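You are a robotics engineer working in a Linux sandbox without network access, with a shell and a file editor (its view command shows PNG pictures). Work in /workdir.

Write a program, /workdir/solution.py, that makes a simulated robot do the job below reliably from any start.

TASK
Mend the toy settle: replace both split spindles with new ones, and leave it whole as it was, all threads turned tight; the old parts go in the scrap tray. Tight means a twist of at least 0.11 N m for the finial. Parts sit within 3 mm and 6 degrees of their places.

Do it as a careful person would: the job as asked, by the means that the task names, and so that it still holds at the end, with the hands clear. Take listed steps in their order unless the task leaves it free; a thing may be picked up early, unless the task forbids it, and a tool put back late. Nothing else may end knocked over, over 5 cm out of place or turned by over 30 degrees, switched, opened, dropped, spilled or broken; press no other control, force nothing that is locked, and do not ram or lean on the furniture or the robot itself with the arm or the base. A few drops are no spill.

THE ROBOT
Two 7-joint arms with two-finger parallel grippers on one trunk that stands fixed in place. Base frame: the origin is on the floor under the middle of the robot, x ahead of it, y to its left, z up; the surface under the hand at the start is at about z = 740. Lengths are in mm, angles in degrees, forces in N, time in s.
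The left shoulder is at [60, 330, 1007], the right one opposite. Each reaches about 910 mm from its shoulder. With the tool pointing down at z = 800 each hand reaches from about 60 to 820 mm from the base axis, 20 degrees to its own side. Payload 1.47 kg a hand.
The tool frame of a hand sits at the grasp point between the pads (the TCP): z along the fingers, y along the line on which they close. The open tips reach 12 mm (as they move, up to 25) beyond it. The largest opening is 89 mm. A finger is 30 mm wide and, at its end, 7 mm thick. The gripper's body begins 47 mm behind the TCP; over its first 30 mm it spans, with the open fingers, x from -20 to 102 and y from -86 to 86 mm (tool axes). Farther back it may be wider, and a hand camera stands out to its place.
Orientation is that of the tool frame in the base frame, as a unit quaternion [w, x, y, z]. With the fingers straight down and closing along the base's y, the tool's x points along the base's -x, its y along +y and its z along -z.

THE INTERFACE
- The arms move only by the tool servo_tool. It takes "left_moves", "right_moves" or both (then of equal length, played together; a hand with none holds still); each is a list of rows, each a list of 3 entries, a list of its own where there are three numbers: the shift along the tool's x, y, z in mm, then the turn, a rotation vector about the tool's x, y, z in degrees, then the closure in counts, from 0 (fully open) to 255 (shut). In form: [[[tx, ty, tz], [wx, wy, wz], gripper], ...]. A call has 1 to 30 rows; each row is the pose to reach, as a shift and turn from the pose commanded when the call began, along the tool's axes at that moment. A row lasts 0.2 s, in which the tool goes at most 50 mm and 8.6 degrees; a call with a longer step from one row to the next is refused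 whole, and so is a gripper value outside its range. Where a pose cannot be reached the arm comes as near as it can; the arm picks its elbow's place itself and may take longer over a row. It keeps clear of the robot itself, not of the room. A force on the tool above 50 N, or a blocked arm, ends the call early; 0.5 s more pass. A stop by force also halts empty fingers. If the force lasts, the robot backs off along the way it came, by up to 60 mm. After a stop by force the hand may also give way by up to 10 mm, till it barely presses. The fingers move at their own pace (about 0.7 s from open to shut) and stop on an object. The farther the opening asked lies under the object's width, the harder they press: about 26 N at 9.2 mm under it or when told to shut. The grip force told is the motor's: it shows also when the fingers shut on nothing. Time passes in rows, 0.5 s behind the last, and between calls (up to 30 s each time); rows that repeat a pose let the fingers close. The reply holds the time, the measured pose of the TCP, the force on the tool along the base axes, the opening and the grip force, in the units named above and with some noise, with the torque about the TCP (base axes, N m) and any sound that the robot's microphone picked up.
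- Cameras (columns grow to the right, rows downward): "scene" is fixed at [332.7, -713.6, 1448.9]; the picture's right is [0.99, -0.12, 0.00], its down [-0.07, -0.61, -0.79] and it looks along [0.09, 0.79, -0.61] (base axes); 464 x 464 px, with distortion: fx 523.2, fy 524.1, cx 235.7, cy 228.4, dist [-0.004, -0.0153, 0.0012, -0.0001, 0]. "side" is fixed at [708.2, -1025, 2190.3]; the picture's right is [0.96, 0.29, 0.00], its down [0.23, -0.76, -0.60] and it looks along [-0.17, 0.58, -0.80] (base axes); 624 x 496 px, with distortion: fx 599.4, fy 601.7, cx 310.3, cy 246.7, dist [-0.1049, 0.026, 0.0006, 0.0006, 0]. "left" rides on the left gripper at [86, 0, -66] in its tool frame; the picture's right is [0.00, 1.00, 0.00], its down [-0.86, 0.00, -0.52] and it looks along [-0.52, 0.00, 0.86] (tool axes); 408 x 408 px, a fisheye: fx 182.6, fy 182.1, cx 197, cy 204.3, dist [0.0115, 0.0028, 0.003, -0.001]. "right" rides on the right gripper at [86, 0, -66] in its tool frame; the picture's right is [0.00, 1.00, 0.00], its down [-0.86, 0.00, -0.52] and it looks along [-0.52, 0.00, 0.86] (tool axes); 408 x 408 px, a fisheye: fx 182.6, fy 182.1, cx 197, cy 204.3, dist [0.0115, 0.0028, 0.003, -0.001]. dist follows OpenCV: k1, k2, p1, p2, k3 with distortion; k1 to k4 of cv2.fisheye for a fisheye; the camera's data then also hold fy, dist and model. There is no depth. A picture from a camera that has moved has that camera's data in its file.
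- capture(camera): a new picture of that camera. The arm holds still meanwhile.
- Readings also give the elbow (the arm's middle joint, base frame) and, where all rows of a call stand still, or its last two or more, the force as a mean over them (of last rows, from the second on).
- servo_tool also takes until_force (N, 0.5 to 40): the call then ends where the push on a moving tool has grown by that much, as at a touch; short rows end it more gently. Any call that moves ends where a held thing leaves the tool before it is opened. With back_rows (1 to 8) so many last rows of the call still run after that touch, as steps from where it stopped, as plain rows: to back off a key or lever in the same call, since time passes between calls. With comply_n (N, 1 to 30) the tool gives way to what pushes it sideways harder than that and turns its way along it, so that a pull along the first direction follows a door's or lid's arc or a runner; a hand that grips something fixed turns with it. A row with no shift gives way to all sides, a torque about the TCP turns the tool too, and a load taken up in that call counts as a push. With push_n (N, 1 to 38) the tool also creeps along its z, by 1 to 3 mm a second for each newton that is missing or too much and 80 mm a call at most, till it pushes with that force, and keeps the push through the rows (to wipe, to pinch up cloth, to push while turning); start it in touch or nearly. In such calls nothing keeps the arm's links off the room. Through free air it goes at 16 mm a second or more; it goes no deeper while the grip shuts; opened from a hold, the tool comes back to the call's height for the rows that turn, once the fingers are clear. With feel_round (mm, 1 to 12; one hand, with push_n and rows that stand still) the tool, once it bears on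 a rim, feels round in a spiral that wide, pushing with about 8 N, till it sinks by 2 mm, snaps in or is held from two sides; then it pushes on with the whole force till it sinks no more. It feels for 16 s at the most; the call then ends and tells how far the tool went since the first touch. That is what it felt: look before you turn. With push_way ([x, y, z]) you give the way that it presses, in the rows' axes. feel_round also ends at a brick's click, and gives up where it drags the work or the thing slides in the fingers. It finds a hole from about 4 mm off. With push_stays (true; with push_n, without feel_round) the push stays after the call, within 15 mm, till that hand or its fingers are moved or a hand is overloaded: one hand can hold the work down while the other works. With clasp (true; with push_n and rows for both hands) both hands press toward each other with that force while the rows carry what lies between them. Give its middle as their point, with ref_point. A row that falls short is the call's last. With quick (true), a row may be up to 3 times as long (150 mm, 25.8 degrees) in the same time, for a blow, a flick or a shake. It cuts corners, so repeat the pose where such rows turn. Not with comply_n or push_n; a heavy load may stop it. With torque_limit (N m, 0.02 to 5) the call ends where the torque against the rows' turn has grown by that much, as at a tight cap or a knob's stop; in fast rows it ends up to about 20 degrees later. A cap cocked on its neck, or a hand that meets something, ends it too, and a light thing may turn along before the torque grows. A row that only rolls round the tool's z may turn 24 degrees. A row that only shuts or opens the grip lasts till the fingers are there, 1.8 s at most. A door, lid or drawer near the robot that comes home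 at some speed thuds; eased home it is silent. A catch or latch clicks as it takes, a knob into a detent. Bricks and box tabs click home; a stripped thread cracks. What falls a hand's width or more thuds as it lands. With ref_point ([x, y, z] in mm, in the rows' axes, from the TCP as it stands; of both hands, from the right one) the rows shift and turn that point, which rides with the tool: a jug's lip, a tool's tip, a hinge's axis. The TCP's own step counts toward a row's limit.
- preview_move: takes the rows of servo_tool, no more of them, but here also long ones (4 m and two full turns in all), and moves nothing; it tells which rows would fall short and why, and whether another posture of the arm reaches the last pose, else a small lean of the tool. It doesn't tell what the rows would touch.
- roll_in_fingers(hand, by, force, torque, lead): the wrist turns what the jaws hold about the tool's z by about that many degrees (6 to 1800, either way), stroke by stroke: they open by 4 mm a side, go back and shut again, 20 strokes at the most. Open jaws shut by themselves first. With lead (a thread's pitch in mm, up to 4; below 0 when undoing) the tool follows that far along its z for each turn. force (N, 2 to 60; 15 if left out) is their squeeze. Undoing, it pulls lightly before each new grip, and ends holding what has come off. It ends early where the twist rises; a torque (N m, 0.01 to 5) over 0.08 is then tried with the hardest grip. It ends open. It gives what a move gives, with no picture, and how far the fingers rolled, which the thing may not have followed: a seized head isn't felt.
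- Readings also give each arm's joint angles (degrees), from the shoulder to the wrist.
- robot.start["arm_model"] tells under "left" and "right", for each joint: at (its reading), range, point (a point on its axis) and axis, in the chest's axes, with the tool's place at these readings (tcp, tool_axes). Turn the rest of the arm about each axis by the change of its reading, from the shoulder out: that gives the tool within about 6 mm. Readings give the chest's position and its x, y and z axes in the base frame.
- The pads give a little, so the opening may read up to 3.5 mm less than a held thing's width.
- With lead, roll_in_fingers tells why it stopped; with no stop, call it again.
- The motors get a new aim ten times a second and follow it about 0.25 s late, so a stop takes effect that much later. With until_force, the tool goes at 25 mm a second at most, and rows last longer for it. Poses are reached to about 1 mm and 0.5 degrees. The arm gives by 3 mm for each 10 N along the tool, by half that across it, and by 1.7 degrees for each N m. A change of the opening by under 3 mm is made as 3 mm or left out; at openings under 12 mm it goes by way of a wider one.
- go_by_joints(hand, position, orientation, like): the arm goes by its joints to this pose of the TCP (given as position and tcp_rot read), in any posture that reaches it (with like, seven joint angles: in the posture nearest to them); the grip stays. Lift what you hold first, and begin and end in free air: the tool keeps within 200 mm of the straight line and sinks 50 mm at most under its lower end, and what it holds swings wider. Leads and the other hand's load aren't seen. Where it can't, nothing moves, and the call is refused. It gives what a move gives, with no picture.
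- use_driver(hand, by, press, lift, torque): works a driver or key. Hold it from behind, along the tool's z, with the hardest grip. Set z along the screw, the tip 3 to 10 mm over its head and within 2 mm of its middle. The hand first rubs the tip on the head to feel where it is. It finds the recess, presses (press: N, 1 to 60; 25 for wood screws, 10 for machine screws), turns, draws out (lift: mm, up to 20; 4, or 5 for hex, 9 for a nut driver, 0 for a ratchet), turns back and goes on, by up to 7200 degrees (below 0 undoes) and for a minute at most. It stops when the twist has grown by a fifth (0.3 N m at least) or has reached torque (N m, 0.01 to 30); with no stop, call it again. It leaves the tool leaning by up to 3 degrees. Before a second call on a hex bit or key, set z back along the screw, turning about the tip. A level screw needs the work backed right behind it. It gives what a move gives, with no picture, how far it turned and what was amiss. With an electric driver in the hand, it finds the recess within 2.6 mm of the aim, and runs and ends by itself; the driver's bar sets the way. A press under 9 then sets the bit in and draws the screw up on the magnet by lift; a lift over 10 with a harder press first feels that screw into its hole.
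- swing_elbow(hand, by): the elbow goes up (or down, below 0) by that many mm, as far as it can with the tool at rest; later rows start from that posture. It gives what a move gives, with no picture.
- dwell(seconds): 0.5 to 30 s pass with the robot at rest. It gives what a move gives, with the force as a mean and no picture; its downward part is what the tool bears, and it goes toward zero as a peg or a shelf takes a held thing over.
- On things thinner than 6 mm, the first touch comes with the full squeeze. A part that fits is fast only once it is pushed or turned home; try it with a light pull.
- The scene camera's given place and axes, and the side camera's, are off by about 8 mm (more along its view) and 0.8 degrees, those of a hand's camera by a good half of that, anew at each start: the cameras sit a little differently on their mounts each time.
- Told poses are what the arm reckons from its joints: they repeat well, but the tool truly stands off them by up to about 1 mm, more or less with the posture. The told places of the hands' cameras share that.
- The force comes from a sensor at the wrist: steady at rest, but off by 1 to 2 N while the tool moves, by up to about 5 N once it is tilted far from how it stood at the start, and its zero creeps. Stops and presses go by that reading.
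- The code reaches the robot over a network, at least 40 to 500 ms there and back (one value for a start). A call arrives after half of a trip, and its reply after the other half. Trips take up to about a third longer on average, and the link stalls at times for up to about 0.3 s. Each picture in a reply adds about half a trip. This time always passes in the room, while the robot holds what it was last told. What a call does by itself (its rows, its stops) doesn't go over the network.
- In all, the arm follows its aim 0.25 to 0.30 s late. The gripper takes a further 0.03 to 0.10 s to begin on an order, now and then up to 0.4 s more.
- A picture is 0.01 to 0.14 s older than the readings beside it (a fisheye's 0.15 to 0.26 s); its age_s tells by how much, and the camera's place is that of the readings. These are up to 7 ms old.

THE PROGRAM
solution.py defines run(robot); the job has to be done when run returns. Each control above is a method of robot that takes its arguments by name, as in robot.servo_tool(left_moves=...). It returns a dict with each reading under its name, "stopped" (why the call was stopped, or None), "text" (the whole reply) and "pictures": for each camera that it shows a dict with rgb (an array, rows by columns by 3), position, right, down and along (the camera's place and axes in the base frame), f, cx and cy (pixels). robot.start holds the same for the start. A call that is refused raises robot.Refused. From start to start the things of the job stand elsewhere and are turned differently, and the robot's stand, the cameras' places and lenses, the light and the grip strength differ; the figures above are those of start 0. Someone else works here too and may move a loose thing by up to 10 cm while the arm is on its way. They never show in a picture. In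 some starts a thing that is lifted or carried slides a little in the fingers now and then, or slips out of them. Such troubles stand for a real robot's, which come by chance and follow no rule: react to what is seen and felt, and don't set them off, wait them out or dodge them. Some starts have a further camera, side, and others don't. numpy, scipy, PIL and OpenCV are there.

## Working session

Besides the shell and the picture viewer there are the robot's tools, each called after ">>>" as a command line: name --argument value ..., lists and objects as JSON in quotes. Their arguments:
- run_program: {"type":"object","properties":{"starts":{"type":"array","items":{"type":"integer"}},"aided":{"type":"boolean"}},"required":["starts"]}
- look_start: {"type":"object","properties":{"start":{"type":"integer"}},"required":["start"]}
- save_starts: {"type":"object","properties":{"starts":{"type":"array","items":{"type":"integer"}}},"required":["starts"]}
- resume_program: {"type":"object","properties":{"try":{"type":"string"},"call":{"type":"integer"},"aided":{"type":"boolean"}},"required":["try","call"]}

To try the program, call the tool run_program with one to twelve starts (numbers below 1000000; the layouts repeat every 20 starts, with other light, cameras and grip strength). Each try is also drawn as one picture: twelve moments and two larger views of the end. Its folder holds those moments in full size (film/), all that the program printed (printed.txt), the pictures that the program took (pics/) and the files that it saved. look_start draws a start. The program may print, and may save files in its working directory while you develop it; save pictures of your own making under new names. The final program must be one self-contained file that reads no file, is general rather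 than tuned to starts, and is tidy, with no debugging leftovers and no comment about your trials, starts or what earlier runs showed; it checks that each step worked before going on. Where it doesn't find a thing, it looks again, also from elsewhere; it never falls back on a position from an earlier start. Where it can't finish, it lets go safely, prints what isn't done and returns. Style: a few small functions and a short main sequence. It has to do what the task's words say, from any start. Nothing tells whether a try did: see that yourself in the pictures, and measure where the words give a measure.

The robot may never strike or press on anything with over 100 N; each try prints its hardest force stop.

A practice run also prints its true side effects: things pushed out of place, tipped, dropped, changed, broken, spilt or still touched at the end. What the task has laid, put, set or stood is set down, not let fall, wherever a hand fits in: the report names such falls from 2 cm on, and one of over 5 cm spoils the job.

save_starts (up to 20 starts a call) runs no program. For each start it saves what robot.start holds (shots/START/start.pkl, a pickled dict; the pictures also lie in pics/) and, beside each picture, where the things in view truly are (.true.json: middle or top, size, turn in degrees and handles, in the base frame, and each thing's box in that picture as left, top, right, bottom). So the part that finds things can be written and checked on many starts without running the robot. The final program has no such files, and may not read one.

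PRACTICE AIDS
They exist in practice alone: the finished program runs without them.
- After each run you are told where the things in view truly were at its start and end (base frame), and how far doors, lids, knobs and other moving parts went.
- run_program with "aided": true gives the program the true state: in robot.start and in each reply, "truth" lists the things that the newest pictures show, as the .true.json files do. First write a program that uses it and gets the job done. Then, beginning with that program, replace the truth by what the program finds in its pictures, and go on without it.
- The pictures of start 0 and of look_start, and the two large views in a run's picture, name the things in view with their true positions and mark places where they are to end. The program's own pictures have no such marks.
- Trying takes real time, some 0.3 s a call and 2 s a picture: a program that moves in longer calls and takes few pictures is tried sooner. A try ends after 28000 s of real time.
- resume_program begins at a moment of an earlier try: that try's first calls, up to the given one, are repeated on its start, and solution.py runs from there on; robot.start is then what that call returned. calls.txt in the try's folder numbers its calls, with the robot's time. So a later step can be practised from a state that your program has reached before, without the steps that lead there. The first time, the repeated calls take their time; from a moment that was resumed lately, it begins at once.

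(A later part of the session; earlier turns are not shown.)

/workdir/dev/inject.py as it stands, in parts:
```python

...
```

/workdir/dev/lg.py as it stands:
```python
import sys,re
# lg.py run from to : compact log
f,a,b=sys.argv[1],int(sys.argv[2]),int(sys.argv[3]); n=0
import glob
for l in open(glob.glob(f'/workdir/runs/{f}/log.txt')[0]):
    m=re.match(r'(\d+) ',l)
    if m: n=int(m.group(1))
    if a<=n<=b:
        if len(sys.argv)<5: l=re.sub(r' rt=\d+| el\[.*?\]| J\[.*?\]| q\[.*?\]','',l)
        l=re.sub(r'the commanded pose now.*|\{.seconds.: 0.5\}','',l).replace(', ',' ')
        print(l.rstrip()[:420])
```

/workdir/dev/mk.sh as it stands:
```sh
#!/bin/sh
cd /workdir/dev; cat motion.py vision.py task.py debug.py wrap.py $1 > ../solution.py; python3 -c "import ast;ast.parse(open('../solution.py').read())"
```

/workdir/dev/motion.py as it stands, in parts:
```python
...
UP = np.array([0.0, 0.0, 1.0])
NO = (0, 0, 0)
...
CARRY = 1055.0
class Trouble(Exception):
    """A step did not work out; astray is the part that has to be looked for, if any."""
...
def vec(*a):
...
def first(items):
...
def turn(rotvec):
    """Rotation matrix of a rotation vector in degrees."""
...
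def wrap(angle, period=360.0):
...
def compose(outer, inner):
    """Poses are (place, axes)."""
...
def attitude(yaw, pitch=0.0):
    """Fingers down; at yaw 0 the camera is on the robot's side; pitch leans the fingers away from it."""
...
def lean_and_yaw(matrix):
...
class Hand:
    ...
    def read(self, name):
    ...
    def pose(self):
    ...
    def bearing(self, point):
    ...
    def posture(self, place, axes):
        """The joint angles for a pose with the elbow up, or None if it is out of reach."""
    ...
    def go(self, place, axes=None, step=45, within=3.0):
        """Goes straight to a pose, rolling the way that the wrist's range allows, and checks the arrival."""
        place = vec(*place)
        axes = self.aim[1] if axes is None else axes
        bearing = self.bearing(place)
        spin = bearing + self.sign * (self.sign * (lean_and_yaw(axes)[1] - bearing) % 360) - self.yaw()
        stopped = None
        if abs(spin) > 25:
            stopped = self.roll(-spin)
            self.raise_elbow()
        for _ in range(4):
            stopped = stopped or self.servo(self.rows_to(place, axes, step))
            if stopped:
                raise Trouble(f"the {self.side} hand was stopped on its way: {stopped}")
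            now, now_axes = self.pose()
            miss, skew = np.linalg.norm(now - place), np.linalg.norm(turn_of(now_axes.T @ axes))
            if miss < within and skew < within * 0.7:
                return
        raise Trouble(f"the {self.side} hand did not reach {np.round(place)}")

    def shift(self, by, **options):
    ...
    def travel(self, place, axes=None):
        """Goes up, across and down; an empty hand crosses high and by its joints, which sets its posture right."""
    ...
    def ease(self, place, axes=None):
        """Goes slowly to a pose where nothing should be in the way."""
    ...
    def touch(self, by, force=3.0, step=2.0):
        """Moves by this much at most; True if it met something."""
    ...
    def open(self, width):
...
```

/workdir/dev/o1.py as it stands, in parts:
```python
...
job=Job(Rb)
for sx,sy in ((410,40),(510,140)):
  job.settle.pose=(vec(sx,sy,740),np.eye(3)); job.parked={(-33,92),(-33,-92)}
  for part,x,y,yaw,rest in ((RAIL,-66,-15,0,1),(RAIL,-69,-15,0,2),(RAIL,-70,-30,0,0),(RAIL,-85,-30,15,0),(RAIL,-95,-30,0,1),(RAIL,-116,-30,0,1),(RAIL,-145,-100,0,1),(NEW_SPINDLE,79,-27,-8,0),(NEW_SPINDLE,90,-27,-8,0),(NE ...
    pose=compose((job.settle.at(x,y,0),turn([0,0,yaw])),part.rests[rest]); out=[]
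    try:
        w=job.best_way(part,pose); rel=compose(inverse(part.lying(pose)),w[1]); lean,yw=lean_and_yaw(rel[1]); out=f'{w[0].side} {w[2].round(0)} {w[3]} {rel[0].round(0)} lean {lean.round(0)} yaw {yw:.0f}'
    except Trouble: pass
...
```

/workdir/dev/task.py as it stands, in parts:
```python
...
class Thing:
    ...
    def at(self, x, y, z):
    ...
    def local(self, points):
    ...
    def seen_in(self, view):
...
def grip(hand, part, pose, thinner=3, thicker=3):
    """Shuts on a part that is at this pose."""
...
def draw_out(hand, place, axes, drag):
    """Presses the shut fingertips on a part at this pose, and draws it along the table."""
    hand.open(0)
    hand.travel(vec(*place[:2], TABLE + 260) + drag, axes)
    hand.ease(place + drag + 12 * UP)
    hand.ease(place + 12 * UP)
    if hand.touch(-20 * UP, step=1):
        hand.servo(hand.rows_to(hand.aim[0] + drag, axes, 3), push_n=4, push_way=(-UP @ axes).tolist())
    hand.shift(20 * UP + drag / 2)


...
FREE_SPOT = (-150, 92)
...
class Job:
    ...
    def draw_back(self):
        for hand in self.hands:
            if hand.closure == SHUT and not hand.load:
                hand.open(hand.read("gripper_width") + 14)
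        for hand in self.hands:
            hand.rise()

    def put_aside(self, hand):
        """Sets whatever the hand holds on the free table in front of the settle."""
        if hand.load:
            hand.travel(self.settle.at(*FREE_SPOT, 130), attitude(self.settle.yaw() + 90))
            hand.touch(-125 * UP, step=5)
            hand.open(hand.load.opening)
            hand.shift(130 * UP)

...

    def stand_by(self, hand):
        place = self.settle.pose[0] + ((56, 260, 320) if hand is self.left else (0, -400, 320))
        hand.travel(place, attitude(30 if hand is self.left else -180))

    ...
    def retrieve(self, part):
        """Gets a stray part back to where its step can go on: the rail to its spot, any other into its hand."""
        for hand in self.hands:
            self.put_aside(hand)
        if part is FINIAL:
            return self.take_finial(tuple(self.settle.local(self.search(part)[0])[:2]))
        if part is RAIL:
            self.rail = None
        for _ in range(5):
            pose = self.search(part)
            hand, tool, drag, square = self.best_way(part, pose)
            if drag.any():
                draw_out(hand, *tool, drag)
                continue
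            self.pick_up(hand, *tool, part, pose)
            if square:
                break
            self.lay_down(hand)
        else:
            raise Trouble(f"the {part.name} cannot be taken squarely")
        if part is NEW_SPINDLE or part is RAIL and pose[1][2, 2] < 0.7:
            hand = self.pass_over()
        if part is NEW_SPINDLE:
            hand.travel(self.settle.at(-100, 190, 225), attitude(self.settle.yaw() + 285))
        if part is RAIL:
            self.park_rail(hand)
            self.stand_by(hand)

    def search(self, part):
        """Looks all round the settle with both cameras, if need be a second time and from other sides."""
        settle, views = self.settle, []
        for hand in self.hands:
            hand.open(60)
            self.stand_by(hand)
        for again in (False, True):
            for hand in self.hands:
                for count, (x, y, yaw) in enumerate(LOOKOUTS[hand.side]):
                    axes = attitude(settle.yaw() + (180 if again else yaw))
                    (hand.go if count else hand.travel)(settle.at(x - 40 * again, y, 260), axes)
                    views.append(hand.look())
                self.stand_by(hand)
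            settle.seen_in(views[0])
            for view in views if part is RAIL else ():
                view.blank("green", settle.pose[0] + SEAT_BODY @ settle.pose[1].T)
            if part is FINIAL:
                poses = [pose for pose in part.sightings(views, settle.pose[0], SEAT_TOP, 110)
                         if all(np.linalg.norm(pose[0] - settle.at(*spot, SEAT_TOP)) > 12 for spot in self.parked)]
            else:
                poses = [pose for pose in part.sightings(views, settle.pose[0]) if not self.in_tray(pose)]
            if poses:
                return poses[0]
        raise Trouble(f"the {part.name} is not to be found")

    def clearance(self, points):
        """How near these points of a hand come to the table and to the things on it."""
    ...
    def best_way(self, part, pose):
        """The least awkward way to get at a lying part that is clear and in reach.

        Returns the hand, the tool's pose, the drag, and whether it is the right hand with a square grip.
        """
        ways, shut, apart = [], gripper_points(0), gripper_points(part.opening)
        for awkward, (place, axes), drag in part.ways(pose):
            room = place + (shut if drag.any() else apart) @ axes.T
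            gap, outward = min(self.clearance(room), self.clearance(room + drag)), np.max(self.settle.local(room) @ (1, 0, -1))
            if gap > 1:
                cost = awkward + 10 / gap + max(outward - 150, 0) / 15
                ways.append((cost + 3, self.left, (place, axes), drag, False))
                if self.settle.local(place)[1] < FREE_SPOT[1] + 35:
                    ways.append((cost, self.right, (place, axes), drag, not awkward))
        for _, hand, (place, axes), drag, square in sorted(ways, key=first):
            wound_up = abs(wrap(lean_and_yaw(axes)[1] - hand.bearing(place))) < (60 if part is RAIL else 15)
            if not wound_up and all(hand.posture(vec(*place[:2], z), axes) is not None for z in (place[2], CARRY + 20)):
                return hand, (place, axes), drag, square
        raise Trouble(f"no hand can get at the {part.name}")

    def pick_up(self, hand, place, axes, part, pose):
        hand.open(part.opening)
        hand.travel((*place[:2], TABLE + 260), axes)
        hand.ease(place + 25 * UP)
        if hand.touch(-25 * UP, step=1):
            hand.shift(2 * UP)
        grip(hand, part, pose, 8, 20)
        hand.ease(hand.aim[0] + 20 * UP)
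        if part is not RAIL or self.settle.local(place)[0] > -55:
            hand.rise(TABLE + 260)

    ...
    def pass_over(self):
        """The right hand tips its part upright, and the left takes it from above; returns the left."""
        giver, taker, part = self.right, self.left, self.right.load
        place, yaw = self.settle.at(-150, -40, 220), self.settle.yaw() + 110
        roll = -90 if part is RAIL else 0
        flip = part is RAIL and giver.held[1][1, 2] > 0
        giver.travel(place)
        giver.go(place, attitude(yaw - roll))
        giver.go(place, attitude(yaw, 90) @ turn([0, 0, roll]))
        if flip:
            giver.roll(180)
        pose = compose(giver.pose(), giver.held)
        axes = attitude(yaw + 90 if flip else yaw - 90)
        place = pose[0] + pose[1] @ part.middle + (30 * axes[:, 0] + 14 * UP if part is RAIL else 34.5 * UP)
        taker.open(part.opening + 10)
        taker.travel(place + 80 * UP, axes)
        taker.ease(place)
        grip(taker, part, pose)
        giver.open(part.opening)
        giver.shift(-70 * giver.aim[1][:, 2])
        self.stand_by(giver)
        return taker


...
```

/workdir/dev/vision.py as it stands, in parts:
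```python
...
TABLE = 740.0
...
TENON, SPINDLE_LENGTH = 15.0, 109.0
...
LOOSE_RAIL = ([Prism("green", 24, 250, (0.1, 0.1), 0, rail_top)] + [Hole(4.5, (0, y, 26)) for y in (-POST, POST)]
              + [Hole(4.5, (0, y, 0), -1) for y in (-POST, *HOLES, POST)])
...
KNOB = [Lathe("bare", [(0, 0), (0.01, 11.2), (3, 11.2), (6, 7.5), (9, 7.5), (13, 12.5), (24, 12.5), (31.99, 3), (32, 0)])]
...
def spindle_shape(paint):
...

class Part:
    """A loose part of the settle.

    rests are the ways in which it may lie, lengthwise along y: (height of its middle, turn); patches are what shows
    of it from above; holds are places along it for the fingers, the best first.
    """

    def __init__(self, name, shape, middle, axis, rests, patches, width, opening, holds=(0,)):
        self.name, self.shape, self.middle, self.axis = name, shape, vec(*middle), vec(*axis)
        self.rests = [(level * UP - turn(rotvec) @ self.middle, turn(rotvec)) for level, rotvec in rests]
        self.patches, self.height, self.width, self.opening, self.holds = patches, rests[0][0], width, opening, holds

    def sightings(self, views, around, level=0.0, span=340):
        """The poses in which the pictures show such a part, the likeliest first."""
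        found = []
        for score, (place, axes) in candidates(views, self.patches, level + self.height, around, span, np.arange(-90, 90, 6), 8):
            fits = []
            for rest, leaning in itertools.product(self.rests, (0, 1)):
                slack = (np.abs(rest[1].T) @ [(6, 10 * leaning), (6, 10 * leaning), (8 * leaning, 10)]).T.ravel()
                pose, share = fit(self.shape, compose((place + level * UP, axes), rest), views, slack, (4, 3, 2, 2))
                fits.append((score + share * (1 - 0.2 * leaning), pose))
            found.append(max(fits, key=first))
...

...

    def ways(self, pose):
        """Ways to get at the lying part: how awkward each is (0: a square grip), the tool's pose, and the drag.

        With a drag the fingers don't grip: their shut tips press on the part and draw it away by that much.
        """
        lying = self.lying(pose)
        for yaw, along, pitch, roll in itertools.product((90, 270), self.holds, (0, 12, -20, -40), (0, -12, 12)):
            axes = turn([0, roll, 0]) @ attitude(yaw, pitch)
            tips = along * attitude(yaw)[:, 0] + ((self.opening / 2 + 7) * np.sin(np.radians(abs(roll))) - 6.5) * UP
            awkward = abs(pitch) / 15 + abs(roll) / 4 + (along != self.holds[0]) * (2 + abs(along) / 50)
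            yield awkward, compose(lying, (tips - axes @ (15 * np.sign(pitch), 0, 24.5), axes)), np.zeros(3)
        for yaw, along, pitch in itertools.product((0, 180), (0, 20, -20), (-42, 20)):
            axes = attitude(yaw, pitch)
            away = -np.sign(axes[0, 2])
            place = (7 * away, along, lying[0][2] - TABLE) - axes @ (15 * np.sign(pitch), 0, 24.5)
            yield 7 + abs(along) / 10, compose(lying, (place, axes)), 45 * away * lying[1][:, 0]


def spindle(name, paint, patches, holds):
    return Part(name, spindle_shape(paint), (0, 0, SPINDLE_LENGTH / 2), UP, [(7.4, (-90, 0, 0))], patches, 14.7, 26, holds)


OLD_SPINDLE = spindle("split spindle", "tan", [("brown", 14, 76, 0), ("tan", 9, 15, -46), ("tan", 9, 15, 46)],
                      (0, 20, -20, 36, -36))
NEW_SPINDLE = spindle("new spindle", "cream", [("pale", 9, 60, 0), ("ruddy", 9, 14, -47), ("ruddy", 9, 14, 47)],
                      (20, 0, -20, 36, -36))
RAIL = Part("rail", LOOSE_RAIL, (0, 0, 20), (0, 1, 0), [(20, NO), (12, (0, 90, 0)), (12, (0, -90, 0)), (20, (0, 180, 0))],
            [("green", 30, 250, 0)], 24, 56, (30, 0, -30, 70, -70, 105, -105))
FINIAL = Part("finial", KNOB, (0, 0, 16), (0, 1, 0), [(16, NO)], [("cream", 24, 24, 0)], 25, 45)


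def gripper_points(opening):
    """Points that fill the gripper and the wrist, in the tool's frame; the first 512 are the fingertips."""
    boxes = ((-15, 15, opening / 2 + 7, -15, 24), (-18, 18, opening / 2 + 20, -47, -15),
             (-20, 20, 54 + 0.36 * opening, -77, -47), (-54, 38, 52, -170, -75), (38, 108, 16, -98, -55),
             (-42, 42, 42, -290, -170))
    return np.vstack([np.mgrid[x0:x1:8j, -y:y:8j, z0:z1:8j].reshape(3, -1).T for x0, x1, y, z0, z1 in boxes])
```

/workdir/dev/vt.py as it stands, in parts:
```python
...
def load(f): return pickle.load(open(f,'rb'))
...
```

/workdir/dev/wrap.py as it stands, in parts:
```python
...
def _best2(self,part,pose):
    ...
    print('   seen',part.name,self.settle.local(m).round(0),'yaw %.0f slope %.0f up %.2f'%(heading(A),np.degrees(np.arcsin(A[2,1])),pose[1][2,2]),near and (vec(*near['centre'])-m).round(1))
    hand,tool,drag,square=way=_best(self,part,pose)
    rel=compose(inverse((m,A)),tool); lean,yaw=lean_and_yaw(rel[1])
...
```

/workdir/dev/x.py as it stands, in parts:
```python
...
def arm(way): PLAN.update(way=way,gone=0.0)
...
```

```bash
cd /workdir/dev; python3 lg.py 027_start11 374 398 | grep -v "^      T" | cut -c1-175; grep -n "fit seen_in SEAT" ../runs/027_start8/log.txt | tail -12 | cut -c1-100
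```

```text
374 dwell  t=814.9 l [413.2 138.8 988.1] F[-0.9 0.7 -0.5] T[-0.12 -0.13 -0.02] w23.9/27.7
375 servo  t=816.5 l [449.7 138.8 987.7] F[-0.5 0.9 -0.8] T[-0.15 -0.09 -0.01] w23.9/27.3
376 dwell  t=818.0 l [449.3 138.6 987.8] F[-0.6 0.9 -0.8] T[-0.15 -0.1 -0.01] w23.9/28.0
377 capture left snap_057_attempt.put_on_rail.onto_studs
      fit confirm SEAT_FRONT [412.3 139.9 740.0] [0.0 -0.0 0.1] 0.77
      fit see_held_rail LOOSE_RAIL [449.4 138.0 954.3] [0.1 -0.1 -0.1] 0.88
378 servo {'until_force': 5} t=820.1 l [448.2 140.5 982.7] F[-0.6 1.0 -0.3] T[-0.17 -0.09 -0.01] w23.9/27.4
379 servo {'until_force': 3.0} t=823.1 l [448.2 140.4 972.3] F[-0.5 0.1 -0.2] T[-0.03 -0.08 -0.02] w23.9/27.7
380 servo  t=824.7 l [448.4 140.6 988.8] F[-0.3 0.5 -0.6] T[-0.09 -0.03 -0.02] w23.9/28.2
381 dwell  t=826.1 l [448.3 140.4 988.6] F[-0.3 0.5 -0.7] T[-0.1 -0.03 -0.02] w23.9/28.3
382 capture left snap_058_attempt.put_on_rail.onto_studs
      fit confirm SEAT_FRONT [412.3 139.7 740.0] [0.0 -0.0 0.0] 0.75
      fit see_held_rail LOOSE_RAIL [448.2 139.6 955.2] [-0.3 0.2 -0.1] 0.88
383 servo {'until_force': 5} t=828.3 l [449.7 140.1 982.5] F[-0.7 0.8 -0.8] T[-0.13 -0.1 -0.02] w23.9/28.3
384 servo {'until_force': 3.0} t=831.4 l [449.6 140.1 972.1] F[-0.6 0.3 -0.7] T[-0.05 -0.09 -0.02] w23.9/28.0
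385 servo {'until_force': 4} t=833.3 l [449.8 140.1 968.4] F[-0.4 0.9 0.2] T[-0.23 -0.09 0.01] w23.9/27.9 stopped in row 5 (left hand): the force on the tool changed by as muc
386 servo  t=835.6 l [449.3 140.7 993.7] F[-0.8 0.9 -0.7] T[-0.15 -0.12 -0.03] w23.9/27.9
387 dwell  t=837.1 l [449.3 140.8 993.4] F[-0.8 0.8 -0.6] T[-0.13 -0.12 -0.02] w23.9/27.9
!!! TROUBLE the rail does not go down in attempt.put_on_rail
388 servo  t=839.8 l [449.3 140.4 1055.0] F[0.2 0.8 -0.9] T[-0.13 0.03 -0.03] w23.9/27.6
389 servo  t=843.2 l [282.1 139.7 1054.4] F[-0.2 0.6 -0.8] T[-0.1 -0.04 -0.02] w23.9/27.9
390 servo  t=845.5 l [282.5 139.6 989.7] F[-0.4 0.8 -0.7] T[-0.13 -0.06 -0.01] w23.9/27.5
391 dwell  t=846.9 l [282.6 139.4 989.8] F[-0.5 0.7 -0.6] T[-0.11 -0.06 -0.02] w23.9/28.3
392 capture left snap_059_put_on_rail.hover.find
      fit seen_in SEAT [412.4 138.5 740.0] [0.0 -0.0 -0.2] 0.73
      fit seen_in SEAT [412.4 138.5 740.0] [-0.0 -0.0 -0.2] 0.73
      fit see_held_rail LOOSE_RAIL [282.7 138.9 956.3] [0.4 -0.2 -0.6] 0.99
393 servo  t=850.5 l [412.9 139.2 988.1] F[-0.8 0.6 -0.8] T[-0.11 -0.11 -0.02] w23.9/28.0
394 dwell  t=851.9 l [412.5 139.1 988.1] F[-0.8 0.6 -0.7] T[-0.11 -0.13 -0.02] w23.9/28.2
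395 servo  t=853.5 l [448.0 139.6 988.0] F[-0.9 0.3 -0.6] T[-0.05 -0.13 -0.02] w23.9/28.3
396 dwell  t=855.0 l [447.7 139.3 988.1] F[-0.9 0.2 -0.4] T[-0.05 -0.14 -0.01] w23.9/28.3
397 capture left snap_060_attempt.put_on_rail.onto_studs
      fit confirm SEAT_FRONT [412.2 139.9 740.0] [0.0 -0.0 0.0] 0.73
      fit see_held_rail LOOSE_RAIL [447.7 138.5 954.7] [-0.2 0.0 -0.1] 0.89
398 servo {'until_force': 5} t=857.1 l [448.6 140.6 983.3] F[-0.6 0.4 -0.4] T[-0.08 -0.09 -0.01] w23.9/27.6
534:      fit seen_in SEAT [509.6, 40.2, 740.0] [-0.0, 0.0, -0.0] 0.66
535:      fit seen_in SEAT [509.6, 23.9, 740.0] [0.0, 0.0, 0.0] 0.43
536:      fit seen_in SEAT [509.6, -2.0, 740.0] [-0.0, 0.0, 0.0] 0.40
630:      fit seen_in SEAT [509.6, 40.1, 740.0] [0.0, -0.0, 0.0] 0.69
631:      fit seen_in SEAT [509.6, 40.1, 740.0] [-0.0, 0.0, 0.0] 0.69
632:      fit seen_in SEAT [509.6, 24.2, 740.0] [0.0, 0.0, 0.1] 0.45
633:      fit seen_in SEAT [509.6, -1.3, 740.0] [-0.0, 0.0, 0.0] 0.41
727:      fit seen_in SEAT [509.7, 40.3, 740.0] [0.0, 0.0, -0.0] 0.66
728:      fit seen_in SEAT [509.7, 40.3, 740.0] [-0.0, 0.0, -0.0] 0.66
729:      fit seen_in SEAT [509.7, 24.2, 740.0] [0.0, 0.0, -0.0] 0.43
730:      fit seen_in SEAT [509.7, -1.1, 740.0] [-0.0, 0.0, -0.0] 0.40
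772:      fit seen_in SEAT [764.1, 25.5, 740.0] [-0.0, 0.0, -3.6] 0.28
```

```bash
cd /workdir/dev; cat > ed.py <<'E'
def sub(f,a,b):
    t=open(f).read(); assert t.count(a)==1,(f,a,t.count(a)); open(f,'w').write(t.replace(a,b))
def between(f,a,b,new):
    t=open(f).read(); i=t.index(a); j=t.index(b,i); open(f,'w').write(t[:i]+new+t[j:])
E
python3 - <<'E'
exec(open('ed.py').read())
sub('motion.py','        if abs(spin) > 25:','        if abs(spin) > 25 and self.aim[1][2, 2] < -0.2:')
between('vision.py','class Part:','    def sightings','''class Part:
    """A loose part of the settle, with its origin at its foot.

    rests are the ways in which it may lie, lengthwise along y: (height of its middle, turn); patches are what shows
    of it from above; holds are places along it for the fingers, the best first.
    """

    def __init__(self, name, shape, size, axis, rests, patches, opening, holds=(0,)):
        self.name, self.shape, self.size, self.axis = name, shape, vec(*size), vec(*axis)
        self.width, self.middle = size[0], size[2] / 2 * UP
        self.rests = [(level * UP - turn(rotvec) @ self.middle, turn(rotvec)) for level, rotvec in rests]
        self.patches, self.height, self.opening, self.holds = patches, rests[0][0], opening, holds

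''')
between('vision.py','    def ways(self, pose):','def gripper_points','''    def ways(self, pose):
        """Ways to get at the lying part: how awkward each is (0: a square grip), the tool's pose, opening and drag.

        With a drag the fingers don't grip: their shut tips press on the part and draw it away by that much.
        """
        lying = self.lying(pose)
        level, breadth = lying[0][2] - TABLE, np.linalg.norm(lying[1][:, 0] @ pose[1] * self.size)
        tall, opening = level > 0.7 * breadth, min(self.opening, breadth + 18)
        rolls = (0, -12, 12, -24, 24) if tall else (0, -12, 12)
        for yaw, along, pitch, roll in itertools.product((90, 270), self.holds, (0, 12, -20, -40), rolls):
            axes = turn([0, roll, 0]) @ attitude(yaw, pitch)
            tips = along * attitude(yaw)[:, 0] + ((opening / 2 + 7) * np.sin(np.radians(abs(roll))) - 6.5) * UP
            awkward = abs(pitch) / 15 + abs(roll) / 4 + (along != self.holds[0]) * (2 + abs(along) / 50)
            yield awkward, compose(lying, (tips - axes @ (15 * np.sign(pitch), 0, 24.5), axes)), opening, np.zeros(3)
        for yaw, along, pitch, share in itertools.product((0, 180), (0, 20), (-42, 20), () if tall else (0, 1)):
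            axes = attitude(yaw, pitch)
            away = -np.sign(axes[0, 2])
            tips = vec(away * max(7, share * 0.4 * breadth), along, level)
            tool = tips - axes @ (15 * np.sign(pitch), 0, 24.5), axes
            yield 7 + share + along / 10, compose(lying, tool), 0, 45 * away * lying[1][:, 0]


def spindle(name, paint, patches, holds):
    return Part(name, spindle_shape(paint), (14.7, 14.7, SPINDLE_LENGTH), UP, [(7.4, (-90, 0, 0))], patches, 26, holds)


OLD_SPINDLE = spindle("split spindle", "tan", [("brown", 14, 76, 0), ("tan", 9, 15, -46), ("tan", 9, 15, 46)],
                      (0, 20, -20, 36, -36))
NEW_SPINDLE = spindle("new spindle", "cream", [("pale", 9, 60, 0), ("ruddy", 9, 14, -47), ("ruddy", 9, 14, 47)],
                      (20, 0, -20, 36, -36))
RAIL = Part("rail", LOOSE_RAIL, (24, 250, 40), (0, 1, 0),
            [(20, NO), (12, (0, 90, 0)), (12, (0, -90, 0)), (20, (0, 180, 0))], [("green", 30, 250, 0)], 56,
            (30, 0, -30, 70, -70, 105, -105, 122, -122))
FINIAL = Part("finial", KNOB, (25, 25, 32), (0, 1, 0), [(16, NO)], [("cream", 24, 24, 0)], 45)


''')
sub('task.py','''            settle.seen_in(views[0])
            for view in views if''','''            if not again:
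                settle.seen_in(views[0])
            for view in views if''')
sub('task.py','''            hand, tool, drag, square = self.best_way(part, pose)
            if drag.any():
                draw_out(hand, *tool, drag)
                continue
''','''            hand, tool, opening, drag, square = self.best_way(part, pose)
            hand.open(opening)
            if drag.any():
                draw_out(hand, *tool, drag)
                continue
''')
sub('task.py','''    hand.open(0)
    hand.travel(vec(*place[:2], TABLE + 260) + drag, axes)
    hand.ease(place + drag + 12 * UP)
    hand.ease(place + 12 * UP)
    if hand.touch(-20 * UP, step=1):''','''    hand.travel(vec(*place[:2], TABLE + 260) + drag, axes)
    hand.ease(place + drag + 7 * UP)
    hand.ease(place + 7 * UP)
    if hand.touch(-15 * UP, step=1):''')
sub('task.py','''        hand.open(part.opening)
        hand.travel((*place[:2], TABLE + 260), axes)''','''        hand.travel((*place[:2], TABLE + 260), axes)''')
between('task.py','        Returns the hand, the tool\'s pose, the drag','        raise Trouble(f"no hand can','''        Returns the hand, the tool's pose, the opening, the drag, and whether it is the right hand with a square grip.
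        """
        ways = []
        for awkward, (place, axes), opening, drag in part.ways(pose):
            room = place + gripper_points(opening) @ axes.T
            gap = min(self.clearance(room), *(self.clearance(room + drag + lift * UP) for lift in (0, 20, 40, 60)))
            if gap > 1:
                cost = awkward + 10 / gap + max(np.max(self.settle.local(room) @ (1, 0, -1)) - 150, 0) / 15
                ways.append((cost + 3, self.left, (place, axes), opening, drag, False))
                if self.settle.local(place)[1] < FREE_SPOT[1] + 35:
                    ways.append((cost, self.right, (place, axes), opening, drag, not awkward))
        for _, hand, (place, axes), *rest in sorted(ways, key=first):
            wound_up = abs(wrap(lean_and_yaw(axes)[1] - hand.bearing(place))) < (60 if part is RAIL else 15)
            if not wound_up and all(hand.posture(vec(*place[:2], z), axes) is not None for z in (place[2], CARRY + 20)):
                return hand, (place, axes), *rest
''')
sub('task.py','        grip(taker, part, pose)\n','        grip(taker, part, pose, 3, 20)\n')
between('task.py','    def put_aside(self, hand):','    def stand_by','''    def clear_hands(self):
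        """Takes both hands out of the way; whatever they hold is set on the free table in front of the settle."""
        for hand in sorted(self.hands, key=lambda hand: bool(hand.load)):
            if hand.load:
                hand.travel(self.settle.at(*FREE_SPOT, 130), attitude(self.settle.yaw() + 180 - 90 * hand.sign))
                hand.touch(-125 * UP, step=5)
                hand.open(hand.load.opening)
                hand.shift(130 * UP)
            hand.open(60)
            self.stand_by(hand)

    def let_go(self):
        try:
            self.draw_back()
            self.clear_hands()
        except (Trouble, self.robot.Refused) as why:
            print(f"The hands may not be clear: {why}.")

''')
sub('task.py','''        for hand in self.hands:
            self.put_aside(hand)
        if part is FINIAL:''','''        if part is FINIAL:''')
sub('task.py','''        for hand in self.hands:
            hand.open(60)
            self.stand_by(hand)
        for again''','''        self.clear_hands()
        for again''')
sub('wrap.py','hand,tool,drag,square=way','hand,tool,op,drag,square=way')
sub('o1.py','{w[2].round(0)} {w[3]}','{w[2]:.0f} {w[3].round(0)} {w[4]}')
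between('o1.py','  for part,x,y,yaw,rest in','    pose=compose','''  for part,x,y,yaw,rest in ((RAIL,-55,-33,0,1),(RAIL,-62,-15,0,1),(RAIL,-69,-15,0,2),(RAIL,-70,-30,0,0),(RAIL,-76,-30,0,0),(RAIL,-80,-30,0,0),(RAIL,-87,-30,0,0),(RAIL,-97,-30,0,0),(RAIL,-110,-30,0,0),(RAIL,-125,-30,0,0),(RAIL,-95,-30,0,1),(RAIL,-116,-30,0,1),(RAIL,-145,-100,0,1),(NEW_SPINDLE,79,-27,-8,0),(NEW_SPINDLE,-150,92,0,0),(OLD_SPINDLE,-70,0,0,0),(OLD_SPINDLE,0,-180,90,0)):
''')
E
export OMP_NUM_THREADS=1; sed -i 's/((410,40),(510,140))/((410,140),)/' o1.py; time python3 o1.py; sh mk.sh x.py
```

```text
410 140 rail -55 -33 1 right 56 [0. 0. 0.] False [   0. -126.   22.] lean [40. -0.  0.] yaw -90
410 140 rail -62 -15 1 right 0 [-45.  -0.  -0.] False [-21.   0.  40.] lean [ -0. -42.   0.] yaw 180
410 140 rail -69 -15 2 right 0 [-45.  -0.  -0.] False [-12.   0.  40.] lean [ -0. -42.   0.] yaw 180
410 140 rail -70 -30 0 right 42 [0. 0. 0.] False [   0. -122.   18.] lean [ 0. -0.  0.] yaw -90
410 140 rail -76 -30 0 right 42 [0. 0. 0.] False [   0. -122.   18.] lean [ 0. -0.  0.] yaw -90
410 140 rail -80 -30 0 right 42 [0. 0. 0.] False [   0. -122.   18.] lean [ 0. -0.  0.] yaw -90
410 140 rail -87 -30 0 right 42 [0. 0. 0.] False [   0. -122.   18.] lean [ 0. -0.  0.] yaw -90
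410 140 rail -97 -30 0 right 42 [0. 0. 0.] False [-5. 30. 23.] lean [  0. -12.   0.] yaw -90
410 140 rail -110 -30 0 right 42 [0. 0. 0.] False [-5. 30. 23.] lean [  0. -12.   0.] yaw -90
410 140 rail -125 -30 0 right 42 [0. 0. 0.] False [-5. 30. 23.] lean [  0. -12.   0.] yaw -90
410 140 rail -95 -30 1 right 56 [0. 0. 0.] False [   0. -122.   18.] lean [ 0. -0.  0.] yaw -90
410 140 rail -116 -30 1 right 56 [0. 0. 0.] False [-5. 30. 25.] lean [  0. -12.   0.] yaw -90
410 140 rail -145 -100 1 right 56 [0. 0. 0.] True [ 0. 30. 18.] lean [ 0. -0.  0.] yaw -90
410 140 new spindle 79 -27 0 left 0 [45. -6.  0.] False [ 1.  0. 36.] lean [ 0. 20. -0.] yaw 180
410 140 new spindle -150 92 0 right 26 [0. 0. 0.] True [  0. -20.  18.] lean [ 0. -0.  0.] yaw 90
410 140 split spindle -70 0 0 right 0 [-45.  -0.  -0.] False [-12.   0.  36.] lean [ -0. -42.   0.] yaw 180
410 140 split spindle 0 -180 0 right 26 [0. 0. 0.] False [-5.  0. 22.] lean [  0. -12.   0.] yaw 90
real	0m23.796s
user	0m23.626s
sys	0m0.080s
```

```bash
cd /workdir/dev; python3 - <<'E'
exec(open('ed.py').read())
sub('vision.py','(2 + abs(along) / 50)','(2 + (along / 45) ** 2)')
E
cat > x6.py <<'E'
CALLS,SECS=1300,2400
_run0=_run
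def _run(robot):
    rng=np.random.default_rng(int(abs(robot.start['left_position'][0]*977+robot.start['right_position'][1]*131)))
    way=rng.uniform(115,190) if rng.random()<0.7 else rng.uniform(190,260)
    todo={'take_off_rail':(0,way)} if 130<way<185 else {'fit_spindle':(rng.integers(2),rng.uniform(250,520))}
    print(todo)
    for name,(skip,way) in todo.items():
        def patch(name=name,skip=skip,way=way,old=getattr(Job,name),count=[0]):
            def step(self,*a):
                count[0]+=1
                if count[0]==skip+1: arm(way)
                try: return old(self,*a)
                finally: arm(None)
            setattr(Job,name,step)
        patch()
    _run0(robot)
E
cat inject.py x6.py > x.py; sh mk.sh x.py; export OMP_NUM_THREADS=1; python3 o1.py | cut -c9-100; python3 -m pyflakes ../solution.py 2>&1 | head -5
```

```text
rail -55 -33 1 right 0 [-45.  -0.  -0.] False [-21.   0.  40.] lean [ -0. -42.   0.] yaw 180
rail -62 -15 1 right 0 [-45.  -0.  -0.] False [-21.   0.  40.] lean [ -0. -42.   0.] yaw 180
rail -69 -15 2 right 0 [-45.  -0.  -0.] False [-12.   0.  40.] lean [ -0. -42.   0.] yaw 180
rail -70 -30 0 right 42 [0. 0. 0.] False [   0. -122.   18.] lean [ 0. -0.  0.] yaw -90
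rail -76 -30 0 right 42 [0. 0. 0.] False [   0. -122.   18.] lean [ 0. -0.  0.] yaw -90
rail -80 -30 0 right 42 [0. 0. 0.] False [   0. -122.   18.] lean [ 0. -0.  0.] yaw -90
rail -87 -30 0 right 42 [0. 0. 0.] False [-10.  30.  27.] lean [  0. -24.   0.] yaw -90
rail -97 -30 0 right 42 [0. 0. 0.] False [-5. 30. 23.] lean [  0. -12.   0.] yaw -90
rail -110 -30 0 right 42 [0. 0. 0.] False [-5. 30. 23.] lean [  0. -12.   0.] yaw -90
rail -125 -30 0 right 42 [0. 0. 0.] False [-5. 30. 23.] lean [  0. -12.   0.] yaw -90
rail -95 -30 1 right 0 [-45.  -0.  -0.] False [-12.   0.  40.] lean [ -0. -42.   0.] yaw 180
rail -116 -30 1 right 56 [0. 0. 0.] False [-5. 30. 25.] lean [  0. -12.   0.] yaw -90
rail -145 -100 1 right 56 [0. 0. 0.] True [ 0. 30. 18.] lean [ 0. -0.  0.] yaw -90
new spindle 79 -27 0 left 0 [45. -6.  0.] False [ 1.  0. 36.] lean [ 0. 20. -0.] yaw 180
new spindle -150 92 0 right 26 [0. 0. 0.] True [  0. -20.  18.] lean [ 0. -0.  0.] yaw 90
split spindle -70 0 0 right 0 [-45.  -0.  -0.] False [-12.   0.  36.] lean [ -0. -42.   0.] 
split spindle 0 -180 0 right 26 [0. 0. 0.] False [-5.  0. 22.] lean [  0. -12.   0.] yaw 90
python3.13: No module named pyflakes
```

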